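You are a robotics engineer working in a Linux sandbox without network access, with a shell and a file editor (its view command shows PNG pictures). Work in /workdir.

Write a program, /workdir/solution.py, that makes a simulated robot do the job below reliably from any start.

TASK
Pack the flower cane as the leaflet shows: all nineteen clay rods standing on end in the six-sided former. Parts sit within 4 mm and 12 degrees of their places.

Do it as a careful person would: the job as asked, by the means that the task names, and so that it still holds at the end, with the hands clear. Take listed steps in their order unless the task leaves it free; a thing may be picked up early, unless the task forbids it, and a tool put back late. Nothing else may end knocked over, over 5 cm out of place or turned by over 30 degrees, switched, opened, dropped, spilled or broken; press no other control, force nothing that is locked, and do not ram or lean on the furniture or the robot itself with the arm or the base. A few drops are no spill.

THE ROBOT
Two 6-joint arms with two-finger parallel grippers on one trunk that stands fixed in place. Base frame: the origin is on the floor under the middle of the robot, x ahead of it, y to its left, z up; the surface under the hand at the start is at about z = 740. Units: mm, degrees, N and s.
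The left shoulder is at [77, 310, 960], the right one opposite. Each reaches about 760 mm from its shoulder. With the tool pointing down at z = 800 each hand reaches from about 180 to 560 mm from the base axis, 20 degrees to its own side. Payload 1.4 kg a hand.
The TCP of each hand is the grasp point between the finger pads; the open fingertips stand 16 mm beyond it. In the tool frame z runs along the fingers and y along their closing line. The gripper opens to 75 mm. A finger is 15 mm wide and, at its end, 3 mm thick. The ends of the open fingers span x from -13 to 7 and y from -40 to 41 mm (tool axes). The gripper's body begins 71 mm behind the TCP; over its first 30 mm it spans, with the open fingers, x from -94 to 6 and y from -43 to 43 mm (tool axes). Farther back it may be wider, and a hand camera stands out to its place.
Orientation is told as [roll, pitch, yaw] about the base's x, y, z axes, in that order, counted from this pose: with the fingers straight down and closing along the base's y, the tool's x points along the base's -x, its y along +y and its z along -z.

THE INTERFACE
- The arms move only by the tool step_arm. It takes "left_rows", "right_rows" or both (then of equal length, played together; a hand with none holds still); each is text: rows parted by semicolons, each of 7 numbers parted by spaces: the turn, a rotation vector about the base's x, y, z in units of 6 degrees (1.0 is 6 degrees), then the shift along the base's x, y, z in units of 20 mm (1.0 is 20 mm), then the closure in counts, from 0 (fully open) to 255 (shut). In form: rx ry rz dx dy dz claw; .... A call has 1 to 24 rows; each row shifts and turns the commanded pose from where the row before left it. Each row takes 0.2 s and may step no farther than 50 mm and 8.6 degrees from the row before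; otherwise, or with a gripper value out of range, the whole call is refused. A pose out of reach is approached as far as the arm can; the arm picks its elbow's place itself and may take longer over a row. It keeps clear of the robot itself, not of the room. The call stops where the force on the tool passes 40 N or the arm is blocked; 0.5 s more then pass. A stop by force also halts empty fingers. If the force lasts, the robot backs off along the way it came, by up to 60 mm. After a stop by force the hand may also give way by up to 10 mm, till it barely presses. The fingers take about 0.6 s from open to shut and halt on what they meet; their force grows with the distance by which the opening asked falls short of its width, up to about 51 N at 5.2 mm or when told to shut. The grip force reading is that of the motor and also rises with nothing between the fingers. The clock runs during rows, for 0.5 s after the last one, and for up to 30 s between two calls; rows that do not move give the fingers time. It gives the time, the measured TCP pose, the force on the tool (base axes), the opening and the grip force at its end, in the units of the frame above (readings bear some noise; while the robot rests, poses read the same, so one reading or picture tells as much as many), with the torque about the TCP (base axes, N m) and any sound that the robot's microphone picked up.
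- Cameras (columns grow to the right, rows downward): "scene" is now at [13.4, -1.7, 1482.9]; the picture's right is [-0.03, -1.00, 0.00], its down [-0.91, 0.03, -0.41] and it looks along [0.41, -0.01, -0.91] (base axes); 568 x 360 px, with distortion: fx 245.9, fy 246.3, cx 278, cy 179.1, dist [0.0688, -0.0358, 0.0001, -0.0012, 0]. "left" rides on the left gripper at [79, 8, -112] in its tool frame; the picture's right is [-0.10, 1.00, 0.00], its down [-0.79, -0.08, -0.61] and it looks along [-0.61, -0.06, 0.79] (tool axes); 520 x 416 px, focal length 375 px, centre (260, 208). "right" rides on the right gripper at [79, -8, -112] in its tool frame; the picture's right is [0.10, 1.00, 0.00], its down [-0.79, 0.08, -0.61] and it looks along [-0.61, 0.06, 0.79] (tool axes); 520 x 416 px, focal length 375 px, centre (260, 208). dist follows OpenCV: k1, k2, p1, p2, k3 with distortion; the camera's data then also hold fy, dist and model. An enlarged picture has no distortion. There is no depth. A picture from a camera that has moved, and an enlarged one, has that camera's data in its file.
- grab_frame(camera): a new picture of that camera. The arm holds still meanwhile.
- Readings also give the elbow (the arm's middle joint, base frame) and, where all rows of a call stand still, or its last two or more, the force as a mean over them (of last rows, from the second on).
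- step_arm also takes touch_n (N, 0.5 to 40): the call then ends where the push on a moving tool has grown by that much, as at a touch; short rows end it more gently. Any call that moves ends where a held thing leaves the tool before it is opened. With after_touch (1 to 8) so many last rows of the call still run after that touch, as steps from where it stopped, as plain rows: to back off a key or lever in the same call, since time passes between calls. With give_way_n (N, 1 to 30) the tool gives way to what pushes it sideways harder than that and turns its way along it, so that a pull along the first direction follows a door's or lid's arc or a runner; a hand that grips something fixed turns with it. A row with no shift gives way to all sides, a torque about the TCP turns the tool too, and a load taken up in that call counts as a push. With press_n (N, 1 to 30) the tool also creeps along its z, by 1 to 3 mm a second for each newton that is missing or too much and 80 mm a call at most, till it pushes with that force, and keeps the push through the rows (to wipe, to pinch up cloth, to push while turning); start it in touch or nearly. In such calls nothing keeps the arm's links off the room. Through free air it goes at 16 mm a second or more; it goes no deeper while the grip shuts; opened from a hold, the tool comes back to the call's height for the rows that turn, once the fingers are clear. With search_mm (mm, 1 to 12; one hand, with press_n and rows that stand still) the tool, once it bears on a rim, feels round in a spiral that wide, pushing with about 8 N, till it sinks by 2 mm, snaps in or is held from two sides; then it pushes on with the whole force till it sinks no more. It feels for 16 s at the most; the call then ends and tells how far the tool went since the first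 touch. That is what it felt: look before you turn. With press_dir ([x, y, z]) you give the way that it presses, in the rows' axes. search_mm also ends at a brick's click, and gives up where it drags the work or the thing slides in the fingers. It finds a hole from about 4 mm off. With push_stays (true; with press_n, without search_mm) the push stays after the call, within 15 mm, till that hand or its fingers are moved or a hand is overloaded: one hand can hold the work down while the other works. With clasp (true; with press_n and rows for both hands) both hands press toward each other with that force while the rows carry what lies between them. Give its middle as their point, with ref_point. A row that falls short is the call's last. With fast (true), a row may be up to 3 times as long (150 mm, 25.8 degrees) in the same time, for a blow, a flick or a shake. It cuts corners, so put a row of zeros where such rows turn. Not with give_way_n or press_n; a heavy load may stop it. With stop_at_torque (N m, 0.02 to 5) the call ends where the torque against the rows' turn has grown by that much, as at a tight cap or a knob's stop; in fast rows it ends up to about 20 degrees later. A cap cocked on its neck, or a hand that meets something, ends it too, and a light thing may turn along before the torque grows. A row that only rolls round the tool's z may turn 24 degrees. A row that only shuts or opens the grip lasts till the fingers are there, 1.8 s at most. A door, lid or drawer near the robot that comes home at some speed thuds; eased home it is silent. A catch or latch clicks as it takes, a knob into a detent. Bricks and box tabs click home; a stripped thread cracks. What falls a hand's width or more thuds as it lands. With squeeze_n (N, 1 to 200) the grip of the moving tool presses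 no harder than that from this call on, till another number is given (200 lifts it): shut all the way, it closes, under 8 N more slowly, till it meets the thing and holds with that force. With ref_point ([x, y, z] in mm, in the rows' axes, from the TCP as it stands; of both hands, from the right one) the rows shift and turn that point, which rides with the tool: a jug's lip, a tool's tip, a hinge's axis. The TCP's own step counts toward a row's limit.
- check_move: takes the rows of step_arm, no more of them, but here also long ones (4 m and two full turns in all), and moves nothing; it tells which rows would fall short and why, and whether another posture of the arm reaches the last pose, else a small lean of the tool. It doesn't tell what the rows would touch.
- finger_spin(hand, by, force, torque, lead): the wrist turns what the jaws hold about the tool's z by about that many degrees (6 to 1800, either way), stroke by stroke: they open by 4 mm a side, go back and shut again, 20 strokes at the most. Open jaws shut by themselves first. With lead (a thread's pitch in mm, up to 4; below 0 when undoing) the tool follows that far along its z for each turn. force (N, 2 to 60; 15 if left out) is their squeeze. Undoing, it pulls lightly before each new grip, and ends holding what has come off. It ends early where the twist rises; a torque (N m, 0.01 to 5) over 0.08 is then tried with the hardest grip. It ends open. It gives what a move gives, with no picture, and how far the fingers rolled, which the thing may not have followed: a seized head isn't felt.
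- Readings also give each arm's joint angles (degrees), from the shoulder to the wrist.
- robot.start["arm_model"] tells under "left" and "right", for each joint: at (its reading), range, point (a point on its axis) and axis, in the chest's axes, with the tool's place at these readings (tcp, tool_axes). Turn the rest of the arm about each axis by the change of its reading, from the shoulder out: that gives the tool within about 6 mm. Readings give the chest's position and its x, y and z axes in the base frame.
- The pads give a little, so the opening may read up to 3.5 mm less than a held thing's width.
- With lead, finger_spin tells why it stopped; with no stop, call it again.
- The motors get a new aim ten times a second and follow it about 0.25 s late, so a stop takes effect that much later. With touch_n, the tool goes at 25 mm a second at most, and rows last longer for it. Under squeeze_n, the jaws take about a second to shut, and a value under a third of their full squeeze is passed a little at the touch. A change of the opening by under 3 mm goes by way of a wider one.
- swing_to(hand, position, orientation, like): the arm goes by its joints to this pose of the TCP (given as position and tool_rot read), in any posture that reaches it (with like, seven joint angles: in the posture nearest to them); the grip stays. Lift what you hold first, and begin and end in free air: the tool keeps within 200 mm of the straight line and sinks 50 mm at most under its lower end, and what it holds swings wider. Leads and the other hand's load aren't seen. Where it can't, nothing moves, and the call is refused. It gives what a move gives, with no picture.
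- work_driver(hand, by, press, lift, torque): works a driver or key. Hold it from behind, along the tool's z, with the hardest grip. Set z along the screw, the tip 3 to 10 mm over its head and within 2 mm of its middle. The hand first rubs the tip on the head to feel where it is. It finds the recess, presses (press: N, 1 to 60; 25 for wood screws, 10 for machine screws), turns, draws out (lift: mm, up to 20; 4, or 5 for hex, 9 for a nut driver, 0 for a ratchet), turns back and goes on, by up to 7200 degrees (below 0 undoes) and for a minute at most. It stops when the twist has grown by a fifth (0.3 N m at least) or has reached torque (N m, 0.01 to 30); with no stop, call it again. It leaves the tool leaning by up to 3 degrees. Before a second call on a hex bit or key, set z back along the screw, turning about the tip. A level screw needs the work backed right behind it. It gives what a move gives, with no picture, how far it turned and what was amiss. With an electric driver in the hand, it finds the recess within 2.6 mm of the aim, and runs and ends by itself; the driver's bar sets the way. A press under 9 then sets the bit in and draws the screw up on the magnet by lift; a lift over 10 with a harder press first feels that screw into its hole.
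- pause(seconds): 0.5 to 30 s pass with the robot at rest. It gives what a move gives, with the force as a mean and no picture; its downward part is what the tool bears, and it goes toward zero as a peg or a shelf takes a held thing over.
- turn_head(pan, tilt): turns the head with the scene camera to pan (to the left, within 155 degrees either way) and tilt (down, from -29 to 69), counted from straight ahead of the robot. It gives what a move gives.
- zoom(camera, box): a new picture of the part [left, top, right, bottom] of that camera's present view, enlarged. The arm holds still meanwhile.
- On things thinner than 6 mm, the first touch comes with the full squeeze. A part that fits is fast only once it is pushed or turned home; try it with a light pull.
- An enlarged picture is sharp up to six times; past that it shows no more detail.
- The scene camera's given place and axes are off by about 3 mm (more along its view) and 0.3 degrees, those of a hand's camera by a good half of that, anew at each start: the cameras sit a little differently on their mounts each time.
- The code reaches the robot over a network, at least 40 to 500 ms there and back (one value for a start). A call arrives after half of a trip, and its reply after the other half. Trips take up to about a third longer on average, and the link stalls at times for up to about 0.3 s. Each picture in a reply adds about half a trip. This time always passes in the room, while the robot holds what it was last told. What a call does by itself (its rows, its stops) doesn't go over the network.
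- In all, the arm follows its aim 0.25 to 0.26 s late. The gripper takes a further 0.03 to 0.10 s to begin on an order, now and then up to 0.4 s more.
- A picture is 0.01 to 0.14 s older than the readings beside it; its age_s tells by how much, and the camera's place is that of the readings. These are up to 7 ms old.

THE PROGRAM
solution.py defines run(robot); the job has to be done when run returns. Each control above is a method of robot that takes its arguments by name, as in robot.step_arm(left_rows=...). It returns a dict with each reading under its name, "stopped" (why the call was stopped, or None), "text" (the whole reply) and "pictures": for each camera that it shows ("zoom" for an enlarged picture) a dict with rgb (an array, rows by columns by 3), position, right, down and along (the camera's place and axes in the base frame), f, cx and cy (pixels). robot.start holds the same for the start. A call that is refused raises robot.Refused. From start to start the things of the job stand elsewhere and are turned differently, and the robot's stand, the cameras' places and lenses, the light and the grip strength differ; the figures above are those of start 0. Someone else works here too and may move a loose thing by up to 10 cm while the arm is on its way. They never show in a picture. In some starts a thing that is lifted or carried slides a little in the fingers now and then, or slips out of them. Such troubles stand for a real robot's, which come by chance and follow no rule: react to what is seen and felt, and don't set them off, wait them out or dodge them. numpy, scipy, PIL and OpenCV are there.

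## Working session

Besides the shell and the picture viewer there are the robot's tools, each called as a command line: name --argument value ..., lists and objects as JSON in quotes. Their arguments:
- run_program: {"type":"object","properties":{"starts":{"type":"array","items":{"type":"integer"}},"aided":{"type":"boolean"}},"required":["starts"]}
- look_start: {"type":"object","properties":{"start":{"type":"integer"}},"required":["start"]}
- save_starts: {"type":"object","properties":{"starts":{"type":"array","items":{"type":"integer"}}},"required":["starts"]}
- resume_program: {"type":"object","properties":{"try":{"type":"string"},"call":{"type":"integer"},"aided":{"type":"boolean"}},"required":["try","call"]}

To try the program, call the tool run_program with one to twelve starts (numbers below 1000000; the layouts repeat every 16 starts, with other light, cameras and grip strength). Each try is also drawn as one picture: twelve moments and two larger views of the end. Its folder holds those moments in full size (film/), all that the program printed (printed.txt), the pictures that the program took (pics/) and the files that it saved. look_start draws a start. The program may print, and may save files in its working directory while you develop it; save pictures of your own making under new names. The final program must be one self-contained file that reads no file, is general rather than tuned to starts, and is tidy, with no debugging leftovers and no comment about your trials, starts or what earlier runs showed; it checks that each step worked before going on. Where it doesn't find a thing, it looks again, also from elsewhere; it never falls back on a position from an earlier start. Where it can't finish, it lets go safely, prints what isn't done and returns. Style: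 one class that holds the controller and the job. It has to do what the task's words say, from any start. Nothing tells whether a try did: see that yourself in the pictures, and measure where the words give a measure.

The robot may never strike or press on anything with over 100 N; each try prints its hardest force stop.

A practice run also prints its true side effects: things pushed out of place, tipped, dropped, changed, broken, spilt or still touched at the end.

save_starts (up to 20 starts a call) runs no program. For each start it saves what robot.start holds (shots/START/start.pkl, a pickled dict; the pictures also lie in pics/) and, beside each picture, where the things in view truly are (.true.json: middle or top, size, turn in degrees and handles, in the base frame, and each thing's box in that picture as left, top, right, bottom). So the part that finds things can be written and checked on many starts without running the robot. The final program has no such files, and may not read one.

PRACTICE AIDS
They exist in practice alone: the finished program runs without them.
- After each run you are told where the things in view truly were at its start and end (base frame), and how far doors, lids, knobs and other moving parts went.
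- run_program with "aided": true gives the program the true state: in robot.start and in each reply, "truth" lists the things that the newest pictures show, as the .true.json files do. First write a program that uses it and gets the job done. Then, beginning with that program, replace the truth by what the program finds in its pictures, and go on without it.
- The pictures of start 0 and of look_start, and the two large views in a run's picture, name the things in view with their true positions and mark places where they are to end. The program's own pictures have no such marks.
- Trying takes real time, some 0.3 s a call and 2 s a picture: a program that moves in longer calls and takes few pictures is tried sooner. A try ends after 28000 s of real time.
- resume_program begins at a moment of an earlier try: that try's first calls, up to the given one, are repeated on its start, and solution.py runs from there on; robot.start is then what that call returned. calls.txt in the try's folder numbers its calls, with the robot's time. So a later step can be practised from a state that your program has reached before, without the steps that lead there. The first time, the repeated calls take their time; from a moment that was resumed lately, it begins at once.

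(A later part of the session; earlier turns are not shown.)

View /workdir/tmp/m.png

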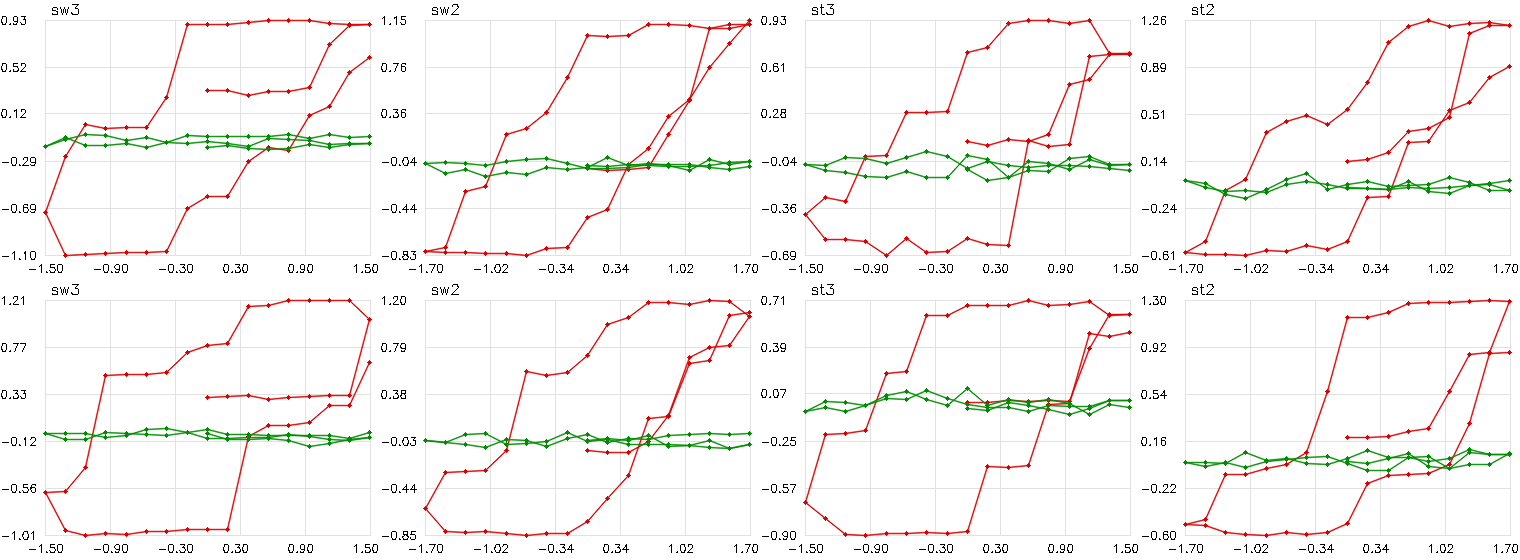

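```bash
cd /workdir && grep -hE "held |TROUBLE|STOP|set down|placed" runs/015_start164/printed.txt | grep -v still | cut -c1-220 | head -24; echo; grep -hE "  held " runs/015_start1{62,70,75}/printed.txt | awk '{gsub(/[][]/," "); if (($7*$7+$9*$9)>6) print}' | cut -c1-120; echo; grep -E "placed|release|insert" runs/015_start162/printed.txt | cut -c1-110 | sed -n 16,40p
```

```text
39 84   held 1 1.0 97 [-0.92 -0.01 -0.67  0.06 -0.11 -0.07] gap 14.2
59 119   placed filler -30 0.91 91 [ 0.12 -0.51 -0.15  0.   -0.03  0.13]
73 155   held 1 1.0 95 [-1.64 -0.1  -0.72  0.46 -0.47 -0.22] gap 14.2
97 195   placed filler 30 0.71 48 [ 0.59  0.25 -0.1  -0.04  0.12  0.07]
109 225   held 1 1.0 93 [-0.34  0.27 -0.2  -0.94  1.2   0.47] gap 14.2
128 258   placed filler 150 0.98 94 [ 0.19 -0.7  -0.02  0.07  0.05 -0.44]
136 276   held 1 1.0 90 [-1.85 -0.14 -1.09  0.58 -0.09 -0.27] gap 14.2
155 308   placed filler -90 0.77 86 [-0.17 -0.21 -0.23  0.08  0.15  0.  ]
162 324   held 1 0.95 74 [ 0.19 -0.03 -0.48  0.21  0.21  0.22] gap 14.2
162 324 set down [330. -80. 757.] 5.8
182 372   held 1 1.0 88 [-0.97 -0.08 -0.55  0.6  -0.56 -0.13] gap 14.2
183 374 STOP stopped in row 10 (left hand): the held thing left the tool; the commanded pose is now the measured one [ 14.25  11.67 -16.04   7.33  11.26  25.6 ] [2.9, -2.5, -1.2] 2.9]
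stopped in row 10 (left hand): the held thing left the tool; the commanded pose is now the measured one
184 374 TROUBLE the left arm stopped: stopped in row 10 (left hand): the held thing left the tool; the commanded pose is now the measured one
207 418   held 1 1.0 81 [-0.96  0.05  0.13 -0.17 -0.83  0.2 ] gap 14.2
207 418 set down [370. -40. 757.] 6.0
227 465   held 1 1.0 92 [-2.28 -0.02  0.16 -0.01 -0.51 -0.12] gap 14.2
230 470   held 1 0.78 76 [ 2.28  0.1   3.91 -0.11  0.21  0.64] gap 13.9
246 496   placed filler 90 0.8 70 [-0.66  1.91  0.31  0.05 -0.16 -1.24]
246 496 TROUBLE no filler rod can be taken
258 509 TROUBLE no filler rod can be taken
266 509 TROUBLE no filler rod can be taken
274 509 TROUBLE no filler rod can be taken
282 509 TROUBLE no filler rod can be taken

223 474   held 1 0.97 89  -0.14 -0.13 -2.45  0.64 -0.74 -0.54  gap 16.3
320 690   held 1 0.84 69   0.29  0.03 -3.69  0.2   0.4  -1.28  gap 16.3
361 787   held 1 0.98 91   1.88 -0.11 -2.8   0.58 -0.41  0.16  gap 19.4
410 902   held 1 0.98 81  -2.99  0.07 -2.3  -0.32 -0.2  -0.17  gap 19.4
207 414   held 1 1.0 80  -2.96 -0.14 -1.15  0.8  -0.44 -0.21  gap 14.3
283 550   held 1 0.95 91   0.09 -0.01 -2.88  0.13 -0.39  0.53  gap 16.5
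645 1273   held 1 1.0 82   3.4   0.24 -1.21 -0.57  0.37  1.96  gap 18.7

180 382 insert cost 0.4 drop 2.5 room 2.5 [-2.  0.] [0.6 0. ]
191 404   release [ 0.22  0.08  1.68 -0.27 -0.21  0.49]
194 409   placed filler -150 0.75 91 [ 0.06 -0.12  0.46 -0.27 -0.1   0.46]
202 428 insert cost 2.5 drop 13.5 room 2.4 [-5.8 -0.2] [0.6 0. ]
212 449   release [ 0.52 -0.85 14.74  0.45 -0.37  0.59]
215 454   placed leaf 60 0.19 19 [ 0.28 -0.71 -0.02 -0.38 -0.05 -0.62]
223 474 insert cost 2.7 drop 15.5 room 2.4 [-6.8  0.4] [0.4 0.2]
231 491   release [ 1.43 -0.04 15.64  0.15 -0.04  0.07]
234 496   placed leaf 0 0.07 7 [ 2.01 -0.11  0.06  0.01  0.15 -1.98]
242 517 insert cost 2.6 drop 15.5 room 2.2 [-7.   0.2] [0.2 0.4]
253 541   release [-0.77  0.72 16.08 -0.02  0.14 -0.35]
256 546   placed leaf 120 0.83 70 [-0.14  0.89  0.07  0.8  -0.31 -0.34]
267 575 insert cost 3.6 drop 15.5 room 2.4 [-4.8 -0.6] [0.6 0. ]
283 606   release [-0.21 -0.83 13.95  0.16 -0.27 -0.12]
286 611   placed leaf 180 0.91 74 [ 0.54 -1.13  0.26  0.21 -0.15  0.01]
295 635 insert cost 4.8 drop 14.5 room 2.3 [-7.  -0.4] [ 0.4 -0.2]
308 661   release [-2.28 -0.25 13.12 -0.42  0.38 -0.08]
311 666   placed leaf -60 0.12 14 [-2.43 -0.54  0.09  0.32  0.19  0.81]
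339 739 insert cost 2.7 drop 15.5 room 2.1 [-7.  -0.8] [-0.2 -0.6]
348 757   release [-1.05 -0.55 15.28  0.09  0.07  0.02]
351 762   placed leaf -120 0.75 61 [-1.04 -0.48  0.41  0.8  -0.12  0.38]
361 787 insert cost 2.8 drop 16.5 room 2.4 [-5.   0.6] [-0.4  0.2]
370 806   release [-0.72 -1.45 16.47 -0.16 -0.11  0.66]
373 811   placed petal 90 0.39 35 [ 0.72 -1.69  0.24  0.03  0.32 -0.66]
380 829 insert cost 2.9 drop 15.5 room 1.0 [-1.4  0. ] [1. 0.]
```

```bash
cd /workdir && wc -l src/* && cat build.py && cat src/a_geo.py
```

```text
  301 src/a_geo.py
  374 src/b_vis.py
  171 src/c_kin.py
  711 src/d_job.py
   47 src/z_dev.py
 1604 total
import sys,re
src=''.join(open('src/%s.py'%n).read() for n in('a_geo','b_vis','c_kin','d_job'))
if sys.argv[1]=='final':
    out=''.join(l for l in src.splitlines(True) if not l.rstrip().endswith('#D'))
else:
    out=src+open('src/z_dev.py').read()+'\nLIMIT=%s\n'%sys.argv[1]
open(sys.argv[2] if len(sys.argv)>2 else 'solution.py','w').write(out);compile(out,'s','exec')
"""Packs the flower cane: six fillers, six leaves, six petals and the centre, on end in the former.

Units are mm and degrees. A pose is a 4 x 4 matrix. The hand frame has the tool's axes and its
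origin midway between the fingertips.
"""
import itertools
import math
from types import SimpleNamespace as Record

import cv2
import numpy as np
from scipy.spatial import ConvexHull
from scipy.spatial.transform import Rotation

# ---------------------------------------------------------------- poses

UP = np.array([0., 0., 1.])


def pose(rotation=None, position=(0., 0., 0.)):
    rotation = np.eye(3) if rotation is None else np.asarray(rotation)
    T = np.zeros(np.broadcast_shapes(rotation.shape[:-2], np.shape(position)[:-1]) + (4, 4))
    T[..., :3, :3], T[..., :3, 3], T[..., 3, 3] = rotation, position, 1
    return T


def shift(x=0., y=0., z=0.):
    return pose(None, (x, y, z))


def spin(axis, degrees):
    """Rotation matrices about the x (0), y (1) or z (2) axis."""
    a = np.radians(degrees)
    i, j = (axis + 1) % 3, (axis + 2) % 3
    R = np.zeros(np.shape(a) + (3, 3))
    R[..., axis, axis] = 1
    R[..., i, i] = R[..., j, j] = np.cos(a)
    R[..., j, i], R[..., i, j] = np.sin(a), -np.sin(a)
    return R


def turned(vector):
    return Rotation.from_rotvec(vector, degrees=True).as_matrix()


def turn_of(R):
    return Rotation.from_matrix(R).as_rotvec(degrees=True)


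def invert(T):
    Rt = np.swapaxes(T[..., :3, :3], -1, -2)
    return pose(Rt, -(Rt @ T[..., :3, 3:])[..., 0])


def carry(T, points):
    return points @ np.swapaxes(T[..., :3, :3], -1, -2) + (T[..., None, :3, 3] if T.ndim > 2 else T[:3, 3])


def difference(A, B):
    """The shift and the turn that take pose B to pose A."""
    return np.concatenate([A[..., :3, 3] - B[..., :3, 3],
                           turn_of(A[..., :3, :3] @ np.swapaxes(B[..., :3, :3], -1, -2))], -1)


def nudged(T, step):
    return pose(turned(step[..., 3:]) @ T[..., :3, :3], T[..., :3, 3] + step[..., :3])


def heading(T):
    return math.degrees(math.atan2(T[1, 0] - T[0, 1], T[0, 0] + T[1, 1]))


def unit(v):
    return v / np.maximum(np.linalg.norm(v, axis=-1, keepdims=True), 1e-9)


def apart(A, B):
    """Level distance between two poses."""
    return np.linalg.norm(A[..., :2, 3] - B[..., :2, 3], axis=-1)


# ---------------------------------------------------------------- shapes

OUTLINE, CREASE, PRINT = range(3)
KINDS = ("filler", "leaf", "petal", "centre")
NO_CLAY = len(KINDS)
TABLE_Z, TILE_Z, FLOOR_Z = 740., 746., 748.
HALF, CHAMFER = 17., 1.2
WALL_INNER, WALL_OUTER, WALL_HEIGHT, PLATE = 45.2, 53.1, 15.85, 74.6


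def normals(polygon):
    sides = np.roll(polygon, -1, 0) - polygon
    return unit(np.c_[sides[:, 1], -sides[:, 0]])


def inset(polygon, by):
    n = normals(polygon)
    m = np.roll(n, 1, 0)
    return polygon - by * (n + m) / (1 + (n * m).sum(1))[:, None]


def bevelled(polygon, by=.53):
    along = unit(np.roll(polygon, -1, 0) - polygon)
    return np.stack([polygon - by * np.roll(along, 1, 0), polygon + by * along], 1).reshape(-1, 2)


def mirrored(half):
    half = np.array(half, float)
    other = half[::-1] * [1, -1]
    return np.vstack([half, other[other[:, 1] != 0]])


def regular(radius, count):
    return radius * spin(2, np.arange(count) * 360 / count)[:, :2, 0]


def dotted(polygon, step):
    """Points all round a polygon."""
    return np.vstack([np.linspace(a, b, math.ceil(np.linalg.norm(b - a) / step), endpoint=False)
                      for a, b in zip(polygon, np.roll(polygon, -1, 0))])


def at_height(polygon, z):
    return np.c_[polygon, np.full(len(polygon), z)]


def prism(polygon, low, high):
    return np.vstack([at_height(polygon, low), at_height(polygon, high)])


def box(low, high):
    return np.array(list(itertools.product(*zip(low, high))), float)


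def faces(corners):
    planes = ConvexHull(corners).equations
    return planes[np.unique(planes.round(3), axis=0, return_index=True)[1]]


def edge_marks(a, b, face1, face2, side, sort, step, trim=0.):
    """Points on an edge. A row holds the point, the edge's direction, the normals of its two faces,
    the direction to its outer (or brighter) side, and its sort."""
    length = np.linalg.norm(b - a)
    count = max(1, round((length - 2 * trim) / step))
    spots = length / 2 + (np.arange(count) - (count - 1) / 2) * (length - 2 * trim) / count
    return [np.r_[a + unit(b - a) * s, unit(b - a), face1, face2, side, sort] for s in spots]


def shape(marks, solids, clay=NO_CLAY, **more):
    """A thing that can be tracked. Its marks also name their clay and the solid that they lie on."""
    tags = np.tile([clay, -1 if clay == NO_CLAY else 0], (len(marks), 1))
    return Record(marks=np.c_[np.array(marks), tags], solids=solids, **more)


def former_shape():
    inner, outer = (regular(a / math.cos(math.pi / 6), 6) for a in (WALL_INNER, WALL_OUTER))
    h, c = WALL_HEIGHT, 1.5
    marks, solids = [], []
    for i in range(6):
        ends = [i, (i + 1) % 6]
        wall = np.vstack([outer[ends], inner[ends[::-1]]])
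        solids.append(faces(np.vstack([prism(wall, 0, h - c), at_height(inset(wall, c), h)])))
        for ring, sign in ((outer, 1), (inner, -1)):
            n = sign * spin(2, 60 * i + 30)[:, 0]
            a, b = at_height(ring[ends], 0)
            slope, low, top = unit(n + UP), UP * (h - c), UP * h - n * c
            marks += edge_marks(a, b, n, -UP, n, OUTLINE, 2.5, 2)
            marks += edge_marks(a + low, b + low, n, slope, n, CREASE, 2.5, 2)
            marks += edge_marks(a + top, b + top, slope, UP, n, OUTLINE, 2.5, 3)
    w = PLATE - .3
    for R in spin(2, np.arange(4) * 90):
        marks += edge_marks(R @ [w, -w, -.3], R @ [w, w, -.3], R[:, 0], UP, R[:, 0], OUTLINE, 3, 4)
    return shape(marks, solids, skin=at_height(np.vstack([dotted(inner, 5), dotted(outer, 5)]), h))


def rod_shape(kind, section, grips, rests, lines=(), rings=()):
    """A rod about its middle, with +x outward in the cane. Lines (ends, half width) are dark, and rings
    (middle, radius, +1 if bright inside) are printed on both ends. A grip is (closing direction, x, y,
    cost); a rest is the direction of a side that the rod can lie on."""
    waist, cap = section, inset(section, CHAMFER)
    if len(section) < 12:
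        waist, cap = bevelled(waist), bevelled(cap)
    n = at_height(normals(waist), 0)
    marks = []
    for i, corner in enumerate(at_height(waist, 0)):
        reach = UP * (HALF - CHAMFER)
        marks += edge_marks(corner - reach, corner + reach, n[i - 1], n[i], n[i - 1] + n[i], OUTLINE, 1.8, .5)
    for end in (UP, -UP):
        low, top = at_height(waist, end[2] * (HALF - CHAMFER)), at_height(cap, end[2] * HALF)
        for i in range(len(waist)):
            j, slope = (i + 1) % len(waist), unit(n[i] + end)
            if np.linalg.norm(low[j] - low[i]) > 1.5:
                marks += edge_marks(low[i], low[j], n[i], slope, n[i] + slope, OUTLINE, 1.8, .3)
                marks += edge_marks(top[i], top[j], slope, end, slope + end, OUTLINE, 1.8, .3)
        for x0, y0, x1, y1, width in lines:
            for flip in (1, -1) if y1 else (1,):
                a, b = at_height([(x0, flip * y0), (x1, flip * y1)], end[2] * HALF)
                for side in np.outer((1, -1), np.cross(UP, unit(b - a))):
                    marks += edge_marks(a + side * width, b + side * width, end, end, side, PRINT, 1.8)
        for x, y, radius, bright in rings:
            for R in spin(2, np.arange(12) * 30):
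                point = [x, y, 0] + end * HALF + radius * R[:, 0]
                marks.append(np.r_[point, R[:, 1], end, end, -bright * R[:, 0], PRINT])
    corners = np.vstack([prism(waist, CHAMFER - HALF, HALF - CHAMFER), prism(cap, -HALF, HALF)])
    skin = np.vstack([at_height(dotted(waist, 4), z) for z in (-HALF, -6, 6, HALF)] + [prism(.4 * section, -HALF, HALF)])
    return shape(marks, [faces(prism(section, -HALF, HALF))], KINDS.index(kind),
                 section=waist, corners=corners, skin=skin, grips=grips, rests=rests)


FORMER = former_shape()
RODS = {
    "filler": rod_shape(
        "filler", mirrored([(7.21, 22.72), (-7.21, 6.39)]),
        grips=[(0, 0, 0, 0), (90, 6.8, 0, 3)], rests=[0, 180, 138.6, -138.6],
        rings=[(3.14, 9.05, 2.04, 1), (3.14, -9.05, 2.04, 1), (-2.01, 0, 2.04, 1)]),
    "leaf": rod_shape(
        "leaf", mirrored([(13.47, 1.954), (-7.56, 9.02), (-13.47, 0)]),
        grips=[(71.4, -4, -.8, 0), (-71.4, -4, .8, 0), (0, 0, 0, 3)], rests=[71.4, -71.4, 146.8, -146.8],
        lines=[(-9, 0, 10.5, 0, .42)] + [(5.389 * k - 9.97, 1.2, 5.389 * k - 10.755 + .655 * y, y, .337)
                                         for k, y in enumerate((6, 4.8, 3.4, 2.1))]),
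    "petal": rod_shape(
        "petal", mirrored([(9.63, 6.31), (0.01, 11.15), (-9.63, 5.59)]),
        grips=[(0, 0, 0, 0), (61.6, 0, .2, .3), (-61.6, 0, -.2, .3)], rests=[0, 180, 63.3, -63.3, 120, -120],
        lines=[(-6.87, 0, 3.6, 0, .28), (-6.87, 1.7, 2.13, 3.05, .28), (-6.87, 3.5, .43, 6.08, .28)]),
    "centre": rod_shape(
        "centre", regular(9.66, 24),
        grips=[(a, 0, 0, 0) for a in range(0, 180, 15)], rests=[0],
        rings=[(0, 0, 2.65, -1), (0, 0, 5.37, 1), (0, 0, 7.27, -1)]),
}
END_OVER_END = pose(spin(0, 180))


def joined(parts):
    """One rigid shape from (shape, pose) pairs."""
    marks, solids = [], []
    for part, T in parts:
        m = part.marks.copy()
        m[:, :15] = (m[:, :15].reshape(-1, 3) @ T[:3, :3].T).reshape(-1, 15)
        m[:, :3] += T[:3, 3]
        m[m[:, 17] >= 0, 17] += len(solids)
        marks.append(m)
        solids += [planes @ invert(T) for planes in part.solids]
    return Record(marks=np.vstack(marks), solids=solids)


def resting(kind, side, yaw, x, y, ground):
    """The pose of a rod that stands on end (side is None) or lies on the side in that direction."""
    R = spin(2, yaw) if side is None else spin(2, yaw) @ spin(1, 90) @ spin(2, -side)
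    return pose(R, (x, y, ground - (RODS[kind].corners @ R[2]).min()))


def stands(T):
    return abs(T[2, 2]) > .9


# The hand: the pad's outline (x, z), and the convex pieces of a finger, the body and the camera.
PAD = np.array([(5.5, 0), (-5.5, 0), (-16.7, -13.4), (-23.3, -26), (7.4, -26)])
FINGER = [np.array([(x, y, z) for x, z in PAD for y in (0, 3.2 - .18 * z)]),
          np.vstack([box((-23.3, 0, -26), (7.4, 7.9, -26)), box((-41, 0, -58), (10, 28, -58))]),
          np.vstack([box((-41, 0, -58), (10, 28, -58)), box((-56, 0, -86), (10, 30, -86))])]
BODY = [box((-95, -45, -116), (8, 45, -84)), box((-95, -52, -220), (25, 52, -116))]
CAMERA = box((-24, -24, -30), (24, 24, 2))


def finger_corners(gap):
    return [(piece + [0, gap / 2, 0]) * [1, sign, 1] for piece in FINGER for sign in (1, -1)]


def fingers_shape(gap):
    """The edges that the dark fingertips show to the hand's camera."""
    edges = [((5.5, 0, 0), (-5.5, 0, 0), (0, -1, 0)), ((-5.5, 0, 0), (-16.7, 0, -13.4), (0, -1, 0)),
             ((5.5, 3.1, -1), (5, 7.6, -24), (0, 1, 0)), ((5.5, 0, 0), (5.5, 1, 0), (1, 0, 1))]
    marks, facing = [], unit(np.array([1., 0, -1]))
    for sign, (a, b, side) in itertools.product((1, -1), np.array(edges, float)):
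        flip, out = np.array([1, sign, 1]), np.array([0, gap / 2, 0])
        marks += edge_marks((a + out) * flip, (b + out) * flip, facing, facing, side * flip, PRINT, 1.5)
    return shape(marks, [])


def slot_poses():
    """Where each rod belongs in the former's frame, in the leaflet's order."""
    rings = (("filler", 37.5, 30, 6), ("leaf", 37.4, 0, 6), ("petal", 20.2, 30, 6), ("centre", 0, 0, 1))
    return [(kind, pose(spin(2, first + 60 * k)) @ shift(radius, 0, HALF))
            for kind, radius, first, count in rings for k in range(count)]


def room_around(kind, T, others, offsets):
    """The free play of an upright rod at T, shifted by each offset along its own x and y, among the
    other (kind, pose) rods and the walls. All poses are in the former's frame."""
    def outline(k, P):
        return carry(P, at_height(RODS[k].section, 0))[:, :2]

    own, moves = outline(kind, T), offsets @ T[:2, :2].T
    walls = normals(regular(1, 6))
    room = (WALL_INNER - (own @ walls.T).max(0) - moves @ walls.T).min(1)
    for other in itertools.starmap(outline, others):
        sense = [np.sign(np.linalg.det([p[1] - p[0], p[2] - p[1]])) for p in (own, other)]
        axes = np.vstack([sense[0] * normals(own), -sense[1] * normals(other)])
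        room = np.minimum(room, ((other @ axes.T).min(0) - (own @ axes.T).max(0) - moves @ axes.T).max(1))
    return room
```

```bash
cd /workdir && cat src/b_vis.py
```

```text
# ---------------------------------------------------------------- pictures

def tints(colours):
    """Red over green and blue over green, in logarithms."""
    level = np.log(colours + 12.)
    return level[..., 0] - level[..., 1], level[..., 2] - level[..., 1]


def is_white(colours):
    red, blue = tints(colours)
    return (blue - red > -.27) & (colours[..., 1] > 85)


def is_wood(colours):
    red, blue = tints(colours)
    return (red > .07) & (red < .5) & (blue < -.17) & (blue > -.8) & (colours[..., 1] > 60)


def colour_gains(picture):
    """Channel gains that give the table's wood its usual tint."""
    colours = cv2.blur(picture["rgb"], (3, 3)).astype(float)
    wood = colours[is_wood(colours) & (colours[..., 1] > 100)]
    if len(wood) < 3000:
        return np.ones(3)
    red, blue = np.median(tints(wood), 1)
    return np.exp(np.clip([.16 - red, 0, -.33 - blue], -.07, .07) * [1, 1, .6])


def clay_maps(image):
    """How surely each pixel shows each kind of clay, from 0 to 1."""
    red, blue = tints(image)
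    margins = [np.minimum(np.minimum(-red - .05, blue + .1), blue - red - .1) / .07,
               np.minimum(np.minimum(-red - .12, -blue - .3), .65 * red - blue + .05) / .1,
               np.minimum(red - .05, blue + .3 * red - .1) / .09,
               np.minimum(red - .05, -.8 * red - blue - .5) / .15]
    return np.clip(.5 + np.stack(margins, -1) / 2, 0, 1).astype(np.float32)


def make_view(picture, gains):
    """A picture with its lens, its camera's pose, and the solids (camera frame) that block its sight."""
    u, _, vt = np.linalg.svd(np.array([picture["right"], picture["down"], picture["along"]]).T)
    image = cv2.GaussianBlur(np.float32(np.minimum(picture["rgb"] * gains, 255 * gains.min())), (0, 0), .6)
    return Record(pose=pose(u @ vt, picture["position"]), image=image, clay=clay_maps(image),
                  focal=np.array([picture["f"], picture.get("fy", picture["f"])]),
                  centre=np.array([picture["cx"], picture["cy"]]) - .5,
                  dist=np.array(picture.get("dist", np.zeros(5)), float),
                  size=np.array(image.shape[1::-1]), blockers=[], covered=np.zeros(image.shape[:2], np.uint8))


def pixels(view, points):
    """Where points of the camera's frame show."""
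    p = points[..., :2] / np.maximum(points[..., 2:], 1e-3)
    if view.dist.any():
        k1, k2, p1, p2, k3 = view.dist
        r, x, y = np.minimum((p * p).sum(-1, keepdims=True), 2.2), p[..., :1], p[..., 1:]
        p = p * (1 + r * (k1 + r * (k2 + r * k3))) + np.concatenate(
            [2 * p1 * x * y + p2 * (r + 2 * x * x), p1 * (r + 2 * y * y) + 2 * p2 * x * y], -1)
    return p * view.focal + view.centre


def shows(view, points):
    """Where points of the base frame show."""
    return pixels(view, carry(invert(view.pose), np.asarray(points, float)))


def ray(view, pixel):
    """The direction (camera frame) in which a pixel looks."""
    direction = np.r_[(pixel - view.centre) / view.focal, 1]
    for _ in range(6):
        direction[:2] += (pixel - pixels(view, direction)) / view.focal
    return unit(direction)


def on_level(view, pixel, z):
    direction = view.pose[:3, :3] @ ray(view, pixel)
    return view.pose[:3, 3] + direction * (z - view.pose[2, 3]) / min(direction[2], -.05)


def within(view, spots, margin=0):
    return ((spots >= margin) & (spots <= view.size - 1 - margin)).all(-1)


def sample(image, spots, border=cv2.BORDER_REPLICATE):
    spots = spots.astype(np.float32)
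    return cv2.remap(image, spots[..., 0], spots[..., 1], cv2.INTER_LINEAR, borderMode=border)


def paint(canvas, spots, value=1):
    hull = cv2.convexHull(np.int32(np.clip(spots, -2000, 2000) * 16))
    return cv2.fillConvexPoly(canvas, hull, value, shift=4)


def block(view, corners):
    """Notes a convex solid (camera frame) that hides what lies behind it."""
    view.blockers.append(faces(corners))
    paint(view.covered, pixels(view, corners))


def hidden(planes, eye, points, margin):
    a = planes[:, :3] @ eye + planes[:, 3] - margin
    b = points @ planes[:, :3].T + planes[:, 3] - margin
    t = a / np.where(a == b, 1e-9, a - b)
    enters = np.where((a > 0) & (b <= 0), t, 0).max(1)
    leaves = np.where((a <= 0) & (b > 0), t, 1).min(1)
    return ~((a > 0) & (b > 0)).any(1) & (enters < leaves)


def visible_marks(view, thing, T, others=()):
    """The marks of a thing at T (camera frame) that can be seen past the other solids (same frame)."""
    m, eye = thing.marks, invert(T)[:3, 3]
    sight = unit(eye - m[:, :3])
    a, b = (sight * m[:, 6:9]).sum(1), (sight * m[:, 9:12]).sum(1)
    sharp = a * view.focal[0] / T[2, 3] > .9
    facing = np.select([m[:, 15] == OUTLINE, m[:, 15] == CREASE], [a * b < 0, np.maximum(a, b) > 0], (a > .25) & sharp)
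    points = carry(T, m[:, :3])
    m = m[facing & (points[:, 2] > 20) & within(view, pixels(view, points), 4)]
    for k, planes in enumerate(thing.solids):
        m = m[(m[:, 17] == k) | ~hidden(planes, eye, m[:, :3], -.05)]
    for planes, margin in [(p, .8) for p in view.blockers] + [(p, -.2) for p in others]:
        m = m[~hidden(planes, np.zeros(3), carry(T, m[:, :3]), margin)]
    return m


def projected(view, marks, T):
    """The marks' pixels, and the directions across them toward their outer side."""
    points = carry(T, marks[:, :3])
    spots = pixels(view, points)
    along, side = (pixels(view, points + .1 * marks[:, k:k + 3] @ T[:3, :3].T) - spots for k in (3, 12))
    across = unit(np.c_[along[:, 1], -along[:, 0]])
    return spots, across * np.where((across * side).sum(1) < 0, -1, 1)[:, None]


def profiles(image, spots, across, radius):
    line = spots[:, None] + np.arange(-radius, radius + 1)[:, None] * across[:, None]
    along = np.c_[-across[:, 1], across[:, 0]][:, None]
    return sum(sample(image, line + k * along) for k in (-1.2, 0, 1.2)) / 3


def find_edges(view, marks, spots, across, radius):
    """How far across each mark the nearest fitting edge lies, and how much it can be trusted."""
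    colour = profiles(view.image, spots, across, radius + 2)
    slope = (colour[:, 2:] - colour[:, :-2]) / 2
    is_print = marks[:, 15] == PRINT
    strength = np.where(is_print[:, None], slope.sum(2) / math.sqrt(3), np.linalg.norm(slope, axis=2))
    middle = strength[:, 1:-1]
    score = middle * ((middle >= strength[:, 2:]) & (middle > strength[:, :-2]))
    rows = np.flatnonzero((marks[:, 16] != NO_CLAY) & ~is_print)
    if len(rows):
        clay = profiles(view.clay, spots[rows], across[rows], radius + 3)[np.arange(len(rows)), :, np.int_(marks[rows, 16])]
        score[rows] *= clay[:, :-6] * (1 - clay[:, 6:])
    steps = np.arange(-radius, radius + 1)
    k = np.argmax(np.minimum(score, 25 + .3 * score) * np.exp(-.6 * (steps / radius) ** 2), 1)
    i = np.arange(len(k))
    a, b, c = strength[i, k], strength[i, k + 1], strength[i, k + 2]
    offset = steps[k] + np.clip(.5 * (a - c) / np.minimum(a - 2 * b + c, -1e-6), -1, 1)
    return offset, np.clip((score[i, k] - 2) / 10, 0, 1)


def firmness(mm, degrees):
    """The information matrix of a pose that is known to within these bounds."""
    return np.diag(1 / np.r_[np.ones(3) * mm, np.ones(3) * degrees] ** 2)


def both(R):
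    return np.kron(np.eye(2), R)


def track(view, thing, T, prior, radii, others=(), anchor=None):
    """Fits a thing's pose to the picture's edges. The pose, and the prior information that ties it to the
    anchor, are in the base frame. Gives the pose, the picture's information on it, and the share of
    the marks that were met."""
    back, axes = invert(view.pose), both(view.pose[:3, :3])
    T, anchor = back @ T, back @ (T if anchor is None else anchor)
    prior, others = axes.T @ prior @ axes, [planes @ view.pose for planes in others]
    for stage, radius in enumerate(radii):
        if stage in (0, len(radii) - 2):
            marks = visible_marks(view, thing, T, others)
        if len(marks) < 12:
            return Record(pose=view.pose @ T, information=np.zeros((6, 6)), support=0., count=0)
        spots, across = projected(view, marks, T)
        offset, trust = find_edges(view, marks, spots, across, radius)
        if radius > 1.2 * view.focal[0] / T[2, 3]:
            trust = trust * np.where((marks[:, 15] == PRINT) & (marks[:, 16] != NO_CLAY), .2, 1)
        found, lens = spots + offset[:, None] * across, across * view.focal
        for step in range(5):
            points = carry(T, marks[:, :3])
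            gradient = np.c_[lens, -(lens * points[:, :2]).sum(1) / points[:, 2]] / points[:, 2:]
            J = np.c_[gradient, np.radians(np.cross(points - T[:3, 3], gradient))]
            miss = ((found - pixels(view, points)) * across).sum(1)
            scale = max(.45 * radius * .72 ** step, .4)
            weight = trust / (1 + (miss / scale) ** 2) ** 2 / (3 * scale ** 2)
            information = J.T @ (J * weight[:, None])
            T = nudged(T, np.linalg.solve(information + prior, J.T @ (weight * miss) + prior @ difference(anchor, T)))
    met = (np.abs(miss) < max(.8, .2 * view.focal[0] / T[2, 3])) & (trust > 0)
    return Record(pose=view.pose @ T, information=axes @ information @ axes.T, support=met.mean(), count=met.sum())


def slid_to(view, T, pixel):
    """A pose (camera frame) swung about the camera so that its origin shows at the pixel."""
    axis = np.cross(unit(T[:3, 3]), ray(view, pixel))
    return pose(turned(np.degrees(axis))) @ T


def spot_former(view):
    """Finds the bright hexagon on its dark plate in a view of the whole table."""
    xs, ys = np.arange(200, 760, 2.), np.arange(-450, 450, 2.)
    grid = np.stack(np.meshgrid(xs, ys, [FLOOR_Z + 12], indexing="ij"), -1)[:, :, 0]
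    level = np.log(sample(view.image, shows(view, grid)).mean(2) + 10)
    patch = np.stack(np.meshgrid(*[np.arange(-88, 89, 2.)] * 2, indexing="ij"), -1)
    found = []
    for yaw in range(-45, 45, 5):
        local = patch @ spin(2, yaw)[:2, :2]
        radius = (local @ normals(regular(1, 6)).T).max(2)
        wall, plate = (radius > 46) & (radius < 52), (radius > 58) & (np.abs(local).max(2) < 66)
        score = cv2.filter2D(level, -1, np.float32(wall / wall.sum() - plate / plate.sum()))
        i, j = np.unravel_index(score.argmax(), score.shape)
        found.append((score[i, j], pose(spin(2, yaw), (xs[i], ys[j], FLOOR_Z))))
    return max(found, key=lambda f: f[0])


def lock_on(view, thing, T, reach):
    """A first pose for tracking a thing that may show up to so many pixels from where it is expected."""
    level = np.log(view.image.mean(2) + 15)
    gx, gy = (cv2.GaussianBlur(cv2.Sobel(level, cv2.CV_32F, *d), (0, 0), 1.5) for d in ((1, 0), (0, 1)))
    T = invert(view.pose) @ T
    marks = visible_marks(view, thing, T)[::2]
    if len(marks) < 6:
        return view.pose @ T
    moves = np.stack(np.meshgrid(*[np.arange(-reach, reach + 1, 2.)] * 2), -1).reshape(-1, 1, 2)
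    found = []
    for angle, scale in itertools.product(np.linspace(-1, 1, 7) * reach / 8, 1 + np.linspace(-1, 1, 3) * reach / 1000):
        guess = pose(turned(angle * T[:3, 2]) @ T[:3, :3], T[:3, 3] * scale)
        spots, across = projected(view, marks, guess)
        slope = sum(sample(g, spots + moves, cv2.BORDER_CONSTANT) * n for g, n in zip((gx, gy), across.T))
        score = np.minimum(np.abs(slope), 1.2).mean(1)
        found.append((score.max(), slid_to(view, guess, pixels(view, guess[:3, 3]) + moves[score.argmax(), 0])))
    return view.pose @ max(found, key=lambda f: f[0])[1]


def clay_patch(view, kind):
    """+1 where the kind's clay shows, -1 where something else does, and 0 where the hand is in the way."""
    return (2 * view.clay[..., KINDS.index(kind)] - 1) * (1 - view.covered)


def match_outlines(view, evidence, kind, guesses, reach):
    """Slides each guess (base frame) by up to reach mm to where its silhouette takes in the most clay.
    Gives (area in mm2, share of the silhouette, pose), best first."""
    back = invert(view.pose)
    middle = (back @ guesses[0])[:3, 3]
    grain = .7 * view.focal[0] / middle[2]
    half, slack = 52, math.ceil(reach / .7)
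    origin = pixels(view, middle)
    steps = np.arange(-half - slack, half + slack + 1) * grain
    patch = sample(cv2.blur(evidence, (math.ceil(grain) | 1,) * 2), origin + np.stack(np.meshgrid(steps, steps), -1),
                   cv2.BORDER_CONSTANT)
    patch = cv2.morphologyEx(patch, cv2.MORPH_CLOSE, np.ones((3, 3)))
    moves = np.stack(np.meshgrid(*[np.arange(-slack, slack + 1)] * 2), -1)
    toll = np.where(np.linalg.norm(moves, axis=2) > slack, 1e4, 0)
    found = []
    for guess in guesses:
        T = back @ guess
        spots = (pixels(view, carry(T, RODS[kind].corners)) - origin) / grain + half
        inside = cv2.resize(paint(np.zeros((6 * half + 3,) * 2, np.float32), 3 * spots + 1), (2 * half + 1,) * 2,
                            interpolation=cv2.INTER_AREA)
        rim = cv2.dilate(inside, np.ones((5, 5))) - inside
        score = cv2.matchTemplate(patch, inside - .5 * rim, cv2.TM_CCORR) - .5 * rim.sum() - toll
        k = np.unravel_index(score.argmax(), score.shape)
        direction = ray(view, pixels(view, T[:3, 3]) + moves[k] * grain)
        T = pose(T[:3, :3], direction * T[2, 3] / direction[2])
        found.append((.49 * score[k], score[k] / inside.sum(), view.pose @ T))
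    return sorted(found, key=lambda f: -f[0])


def pale_end(view, T):
    """How much paler a petal's end face is on its inner half than on its outer half."""
    z = HALF * np.sign((view.pose[:3, 3] - T[:3, 3]) @ T[:3, 2])
    half = np.stack(np.meshgrid(np.linspace(3, 7.5, 6), np.linspace(-4.5, 4.5, 9), [z]), -1)[:, :, 0]
    spots = [shows(view, carry(T, half * [sign, 1, 1])) for sign in (-1, 1)]
    inner, outer = (np.log(sample(view.image, s)[..., 1].mean() + 12) for s in spots)
    return inner - outer


def rest_poses(kind, x, y, ground, lying=True):
    yaws = [0] if kind == "centre" else range(0, 360, 10)
    poses = [resting(kind, None, yaw, x, y, ground) for yaw in yaws]
    if lying:
        sides = [side for side in RODS[kind].rests if side >= 0]
        poses += [resting(kind, side, yaw, x, y, ground) for side in sides
                  for yaw in range(0, 180 if side in (0, 180) else 360, 12)]
    return poses


def ground_under(view, x, y):
    ring = at_height(regular(20, 24) + [x, y], TILE_Z)
    colours = sample(view.image, shows(view, ring)[None])
    return TILE_Z if is_white(colours).sum() > is_wood(colours).sum() else TABLE_Z


def spot_rods(view, kind, ignore):
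    """The rods of one kind in an enlarged view of the table, as (fit, pose)."""
    evidence = np.where(ignore, -1, clay_patch(view, kind)).astype(np.float32)
    found = []
    for _ in range(14):
        blobs = cv2.morphologyEx(np.uint8(evidence > 0), cv2.MORPH_CLOSE, np.ones((3, 3)))
        count, labels, stats, middles = cv2.connectedComponentsWithStats(blobs)
        if count < 2 or stats[1:, 4].max() < 60:
            break
        k = 1 + stats[1:, 4].argmax()
        x, y, _ = on_level(view, middles[k], TILE_Z + HALF)
        scale = view.focal[0] / carry(invert(view.pose), np.array([x, y, TILE_Z]))[2]
        corners = np.array([stats[k, :2], stats[k, :2] + stats[k, 2:4]])
        if not (150 < x < 800 and abs(y) < 750 and 200 < stats[k, 4] / scale ** 2 < 4500 and within(view, corners, 2).all()):
            evidence[labels == k] = -1
            continue
        ground = ground_under(view, x, y)
        x, y, _ = on_level(view, middles[k], ground + HALF - 3)
        guesses = rest_poses(kind, x, y, ground)
        ranked = match_outlines(view, evidence, kind, guesses, 6 + max(0, stats[k, 2:4].max() / scale - 45) / 2)
        bonus = [(.04 * stands(T) + (.25 * pale_end(view, T) if kind == "petal" and stands(T) else 0)) for _, _, T in ranked]
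        best = int(np.argmax([area / ranked[0][0] + extra for (area, _, _), extra in zip(ranked, bonus)]))
        _, fit, T = ranked[best]
        height = ground - (RODS[kind].corners @ T[2, :3]).min()
        T[:3, 3] = on_level(view, shows(view, T[:3, 3]), height)
        found.append((fit, T))
        taken = paint(np.zeros_like(blobs), shows(view, carry(T, RODS[kind].corners)))
        evidence[cv2.dilate(taken, np.ones((3, 3))) > 0] = -1
        if fit < .3:
            evidence[labels == k] = -1
    return found


def spot_leaflets(view):
    """The corners (base frame) of the white cards that lean back at the table's far side."""
    white = cv2.morphologyEx(np.uint8(is_white(view.image)), cv2.MORPH_OPEN, np.ones((2, 2)))
    cards = []
    for contour in cv2.findContours(white, cv2.RETR_EXTERNAL, cv2.CHAIN_APPROX_NONE)[0]:
        if cv2.contourArea(contour) < 2000:
            continue
        quad = cv2.approxPolyN(contour, 4)[0].astype(float)
        quad = quad[np.argsort(quad[:, 1])]
        feet = np.array([on_level(view, p, TABLE_Z + 1) for p in sorted(quad[2:], key=lambda p: p[0])])
        if not 480 < feet[:, 0].min() < 1000 or on_level(view, quad[:2].mean(0), TABLE_Z)[0] < feet[:, 0].mean() + 300:
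            continue
        rise = 304 * (UP * math.cos(math.radians(26)) + np.cross(UP, unit(feet[1] - feet[0])) * math.sin(math.radians(26)))
        cards.append(np.vstack([feet, feet + rise]))
    return cards


def clutter_points(view, cards):
    """Points on the leaflets and on the extruder's green barrel."""
    u, v = (a.reshape(-1, 1) for a in np.meshgrid(np.linspace(-.02, 1.02, 24), np.linspace(0, 1, 20)))
    points = [card[0] + u * (card[1] - card[0]) + v * (card[2] - card[0]) for card in cards]
    red, blue = tints(view.image)
    count, labels, stats, _ = cv2.connectedComponentsWithStats(np.uint8((red < -.3) & (blue < 0) & (blue > .75 * red)))
    for k in 1 + np.flatnonzero(stats[1:, 4] > 60):
        spots = np.argwhere(labels == k)[:, ::-1]
        feet = np.array([on_level(view, spot, TABLE_Z + 12) for spot in spots[::3]])
        foot = feet[np.linalg.norm(feet - view.pose[:3, 3], axis=1).argmin()]
        middle = foot[:2] + 12 * unit(foot[:2] - view.pose[:2, 3])
        points += [at_height(regular(20, 10) + middle, foot[2] + z) for z in range(10, 141, 13)]
    return np.vstack(points + [np.zeros((0, 3))])


def level_spots(view, former):
    """Places on the bare table between the arms where a rod can be stood."""
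    spots = []
    for x, y in itertools.product(range(210, 480, 40), range(-280, 281, 40)):
        disc = np.vstack([at_height(regular(r, 16) + [x, y], TABLE_Z) for r in (6, 18, 30, 40)])
        clear = np.abs(carry(invert(former), np.array([x, y, FLOOR_Z]))).max() > PLATE + 45
        if clear and is_wood(sample(view.image, shows(view, disc)[None])).all():
            spots.append(np.array([x, y, TABLE_Z]))
    return spots
```

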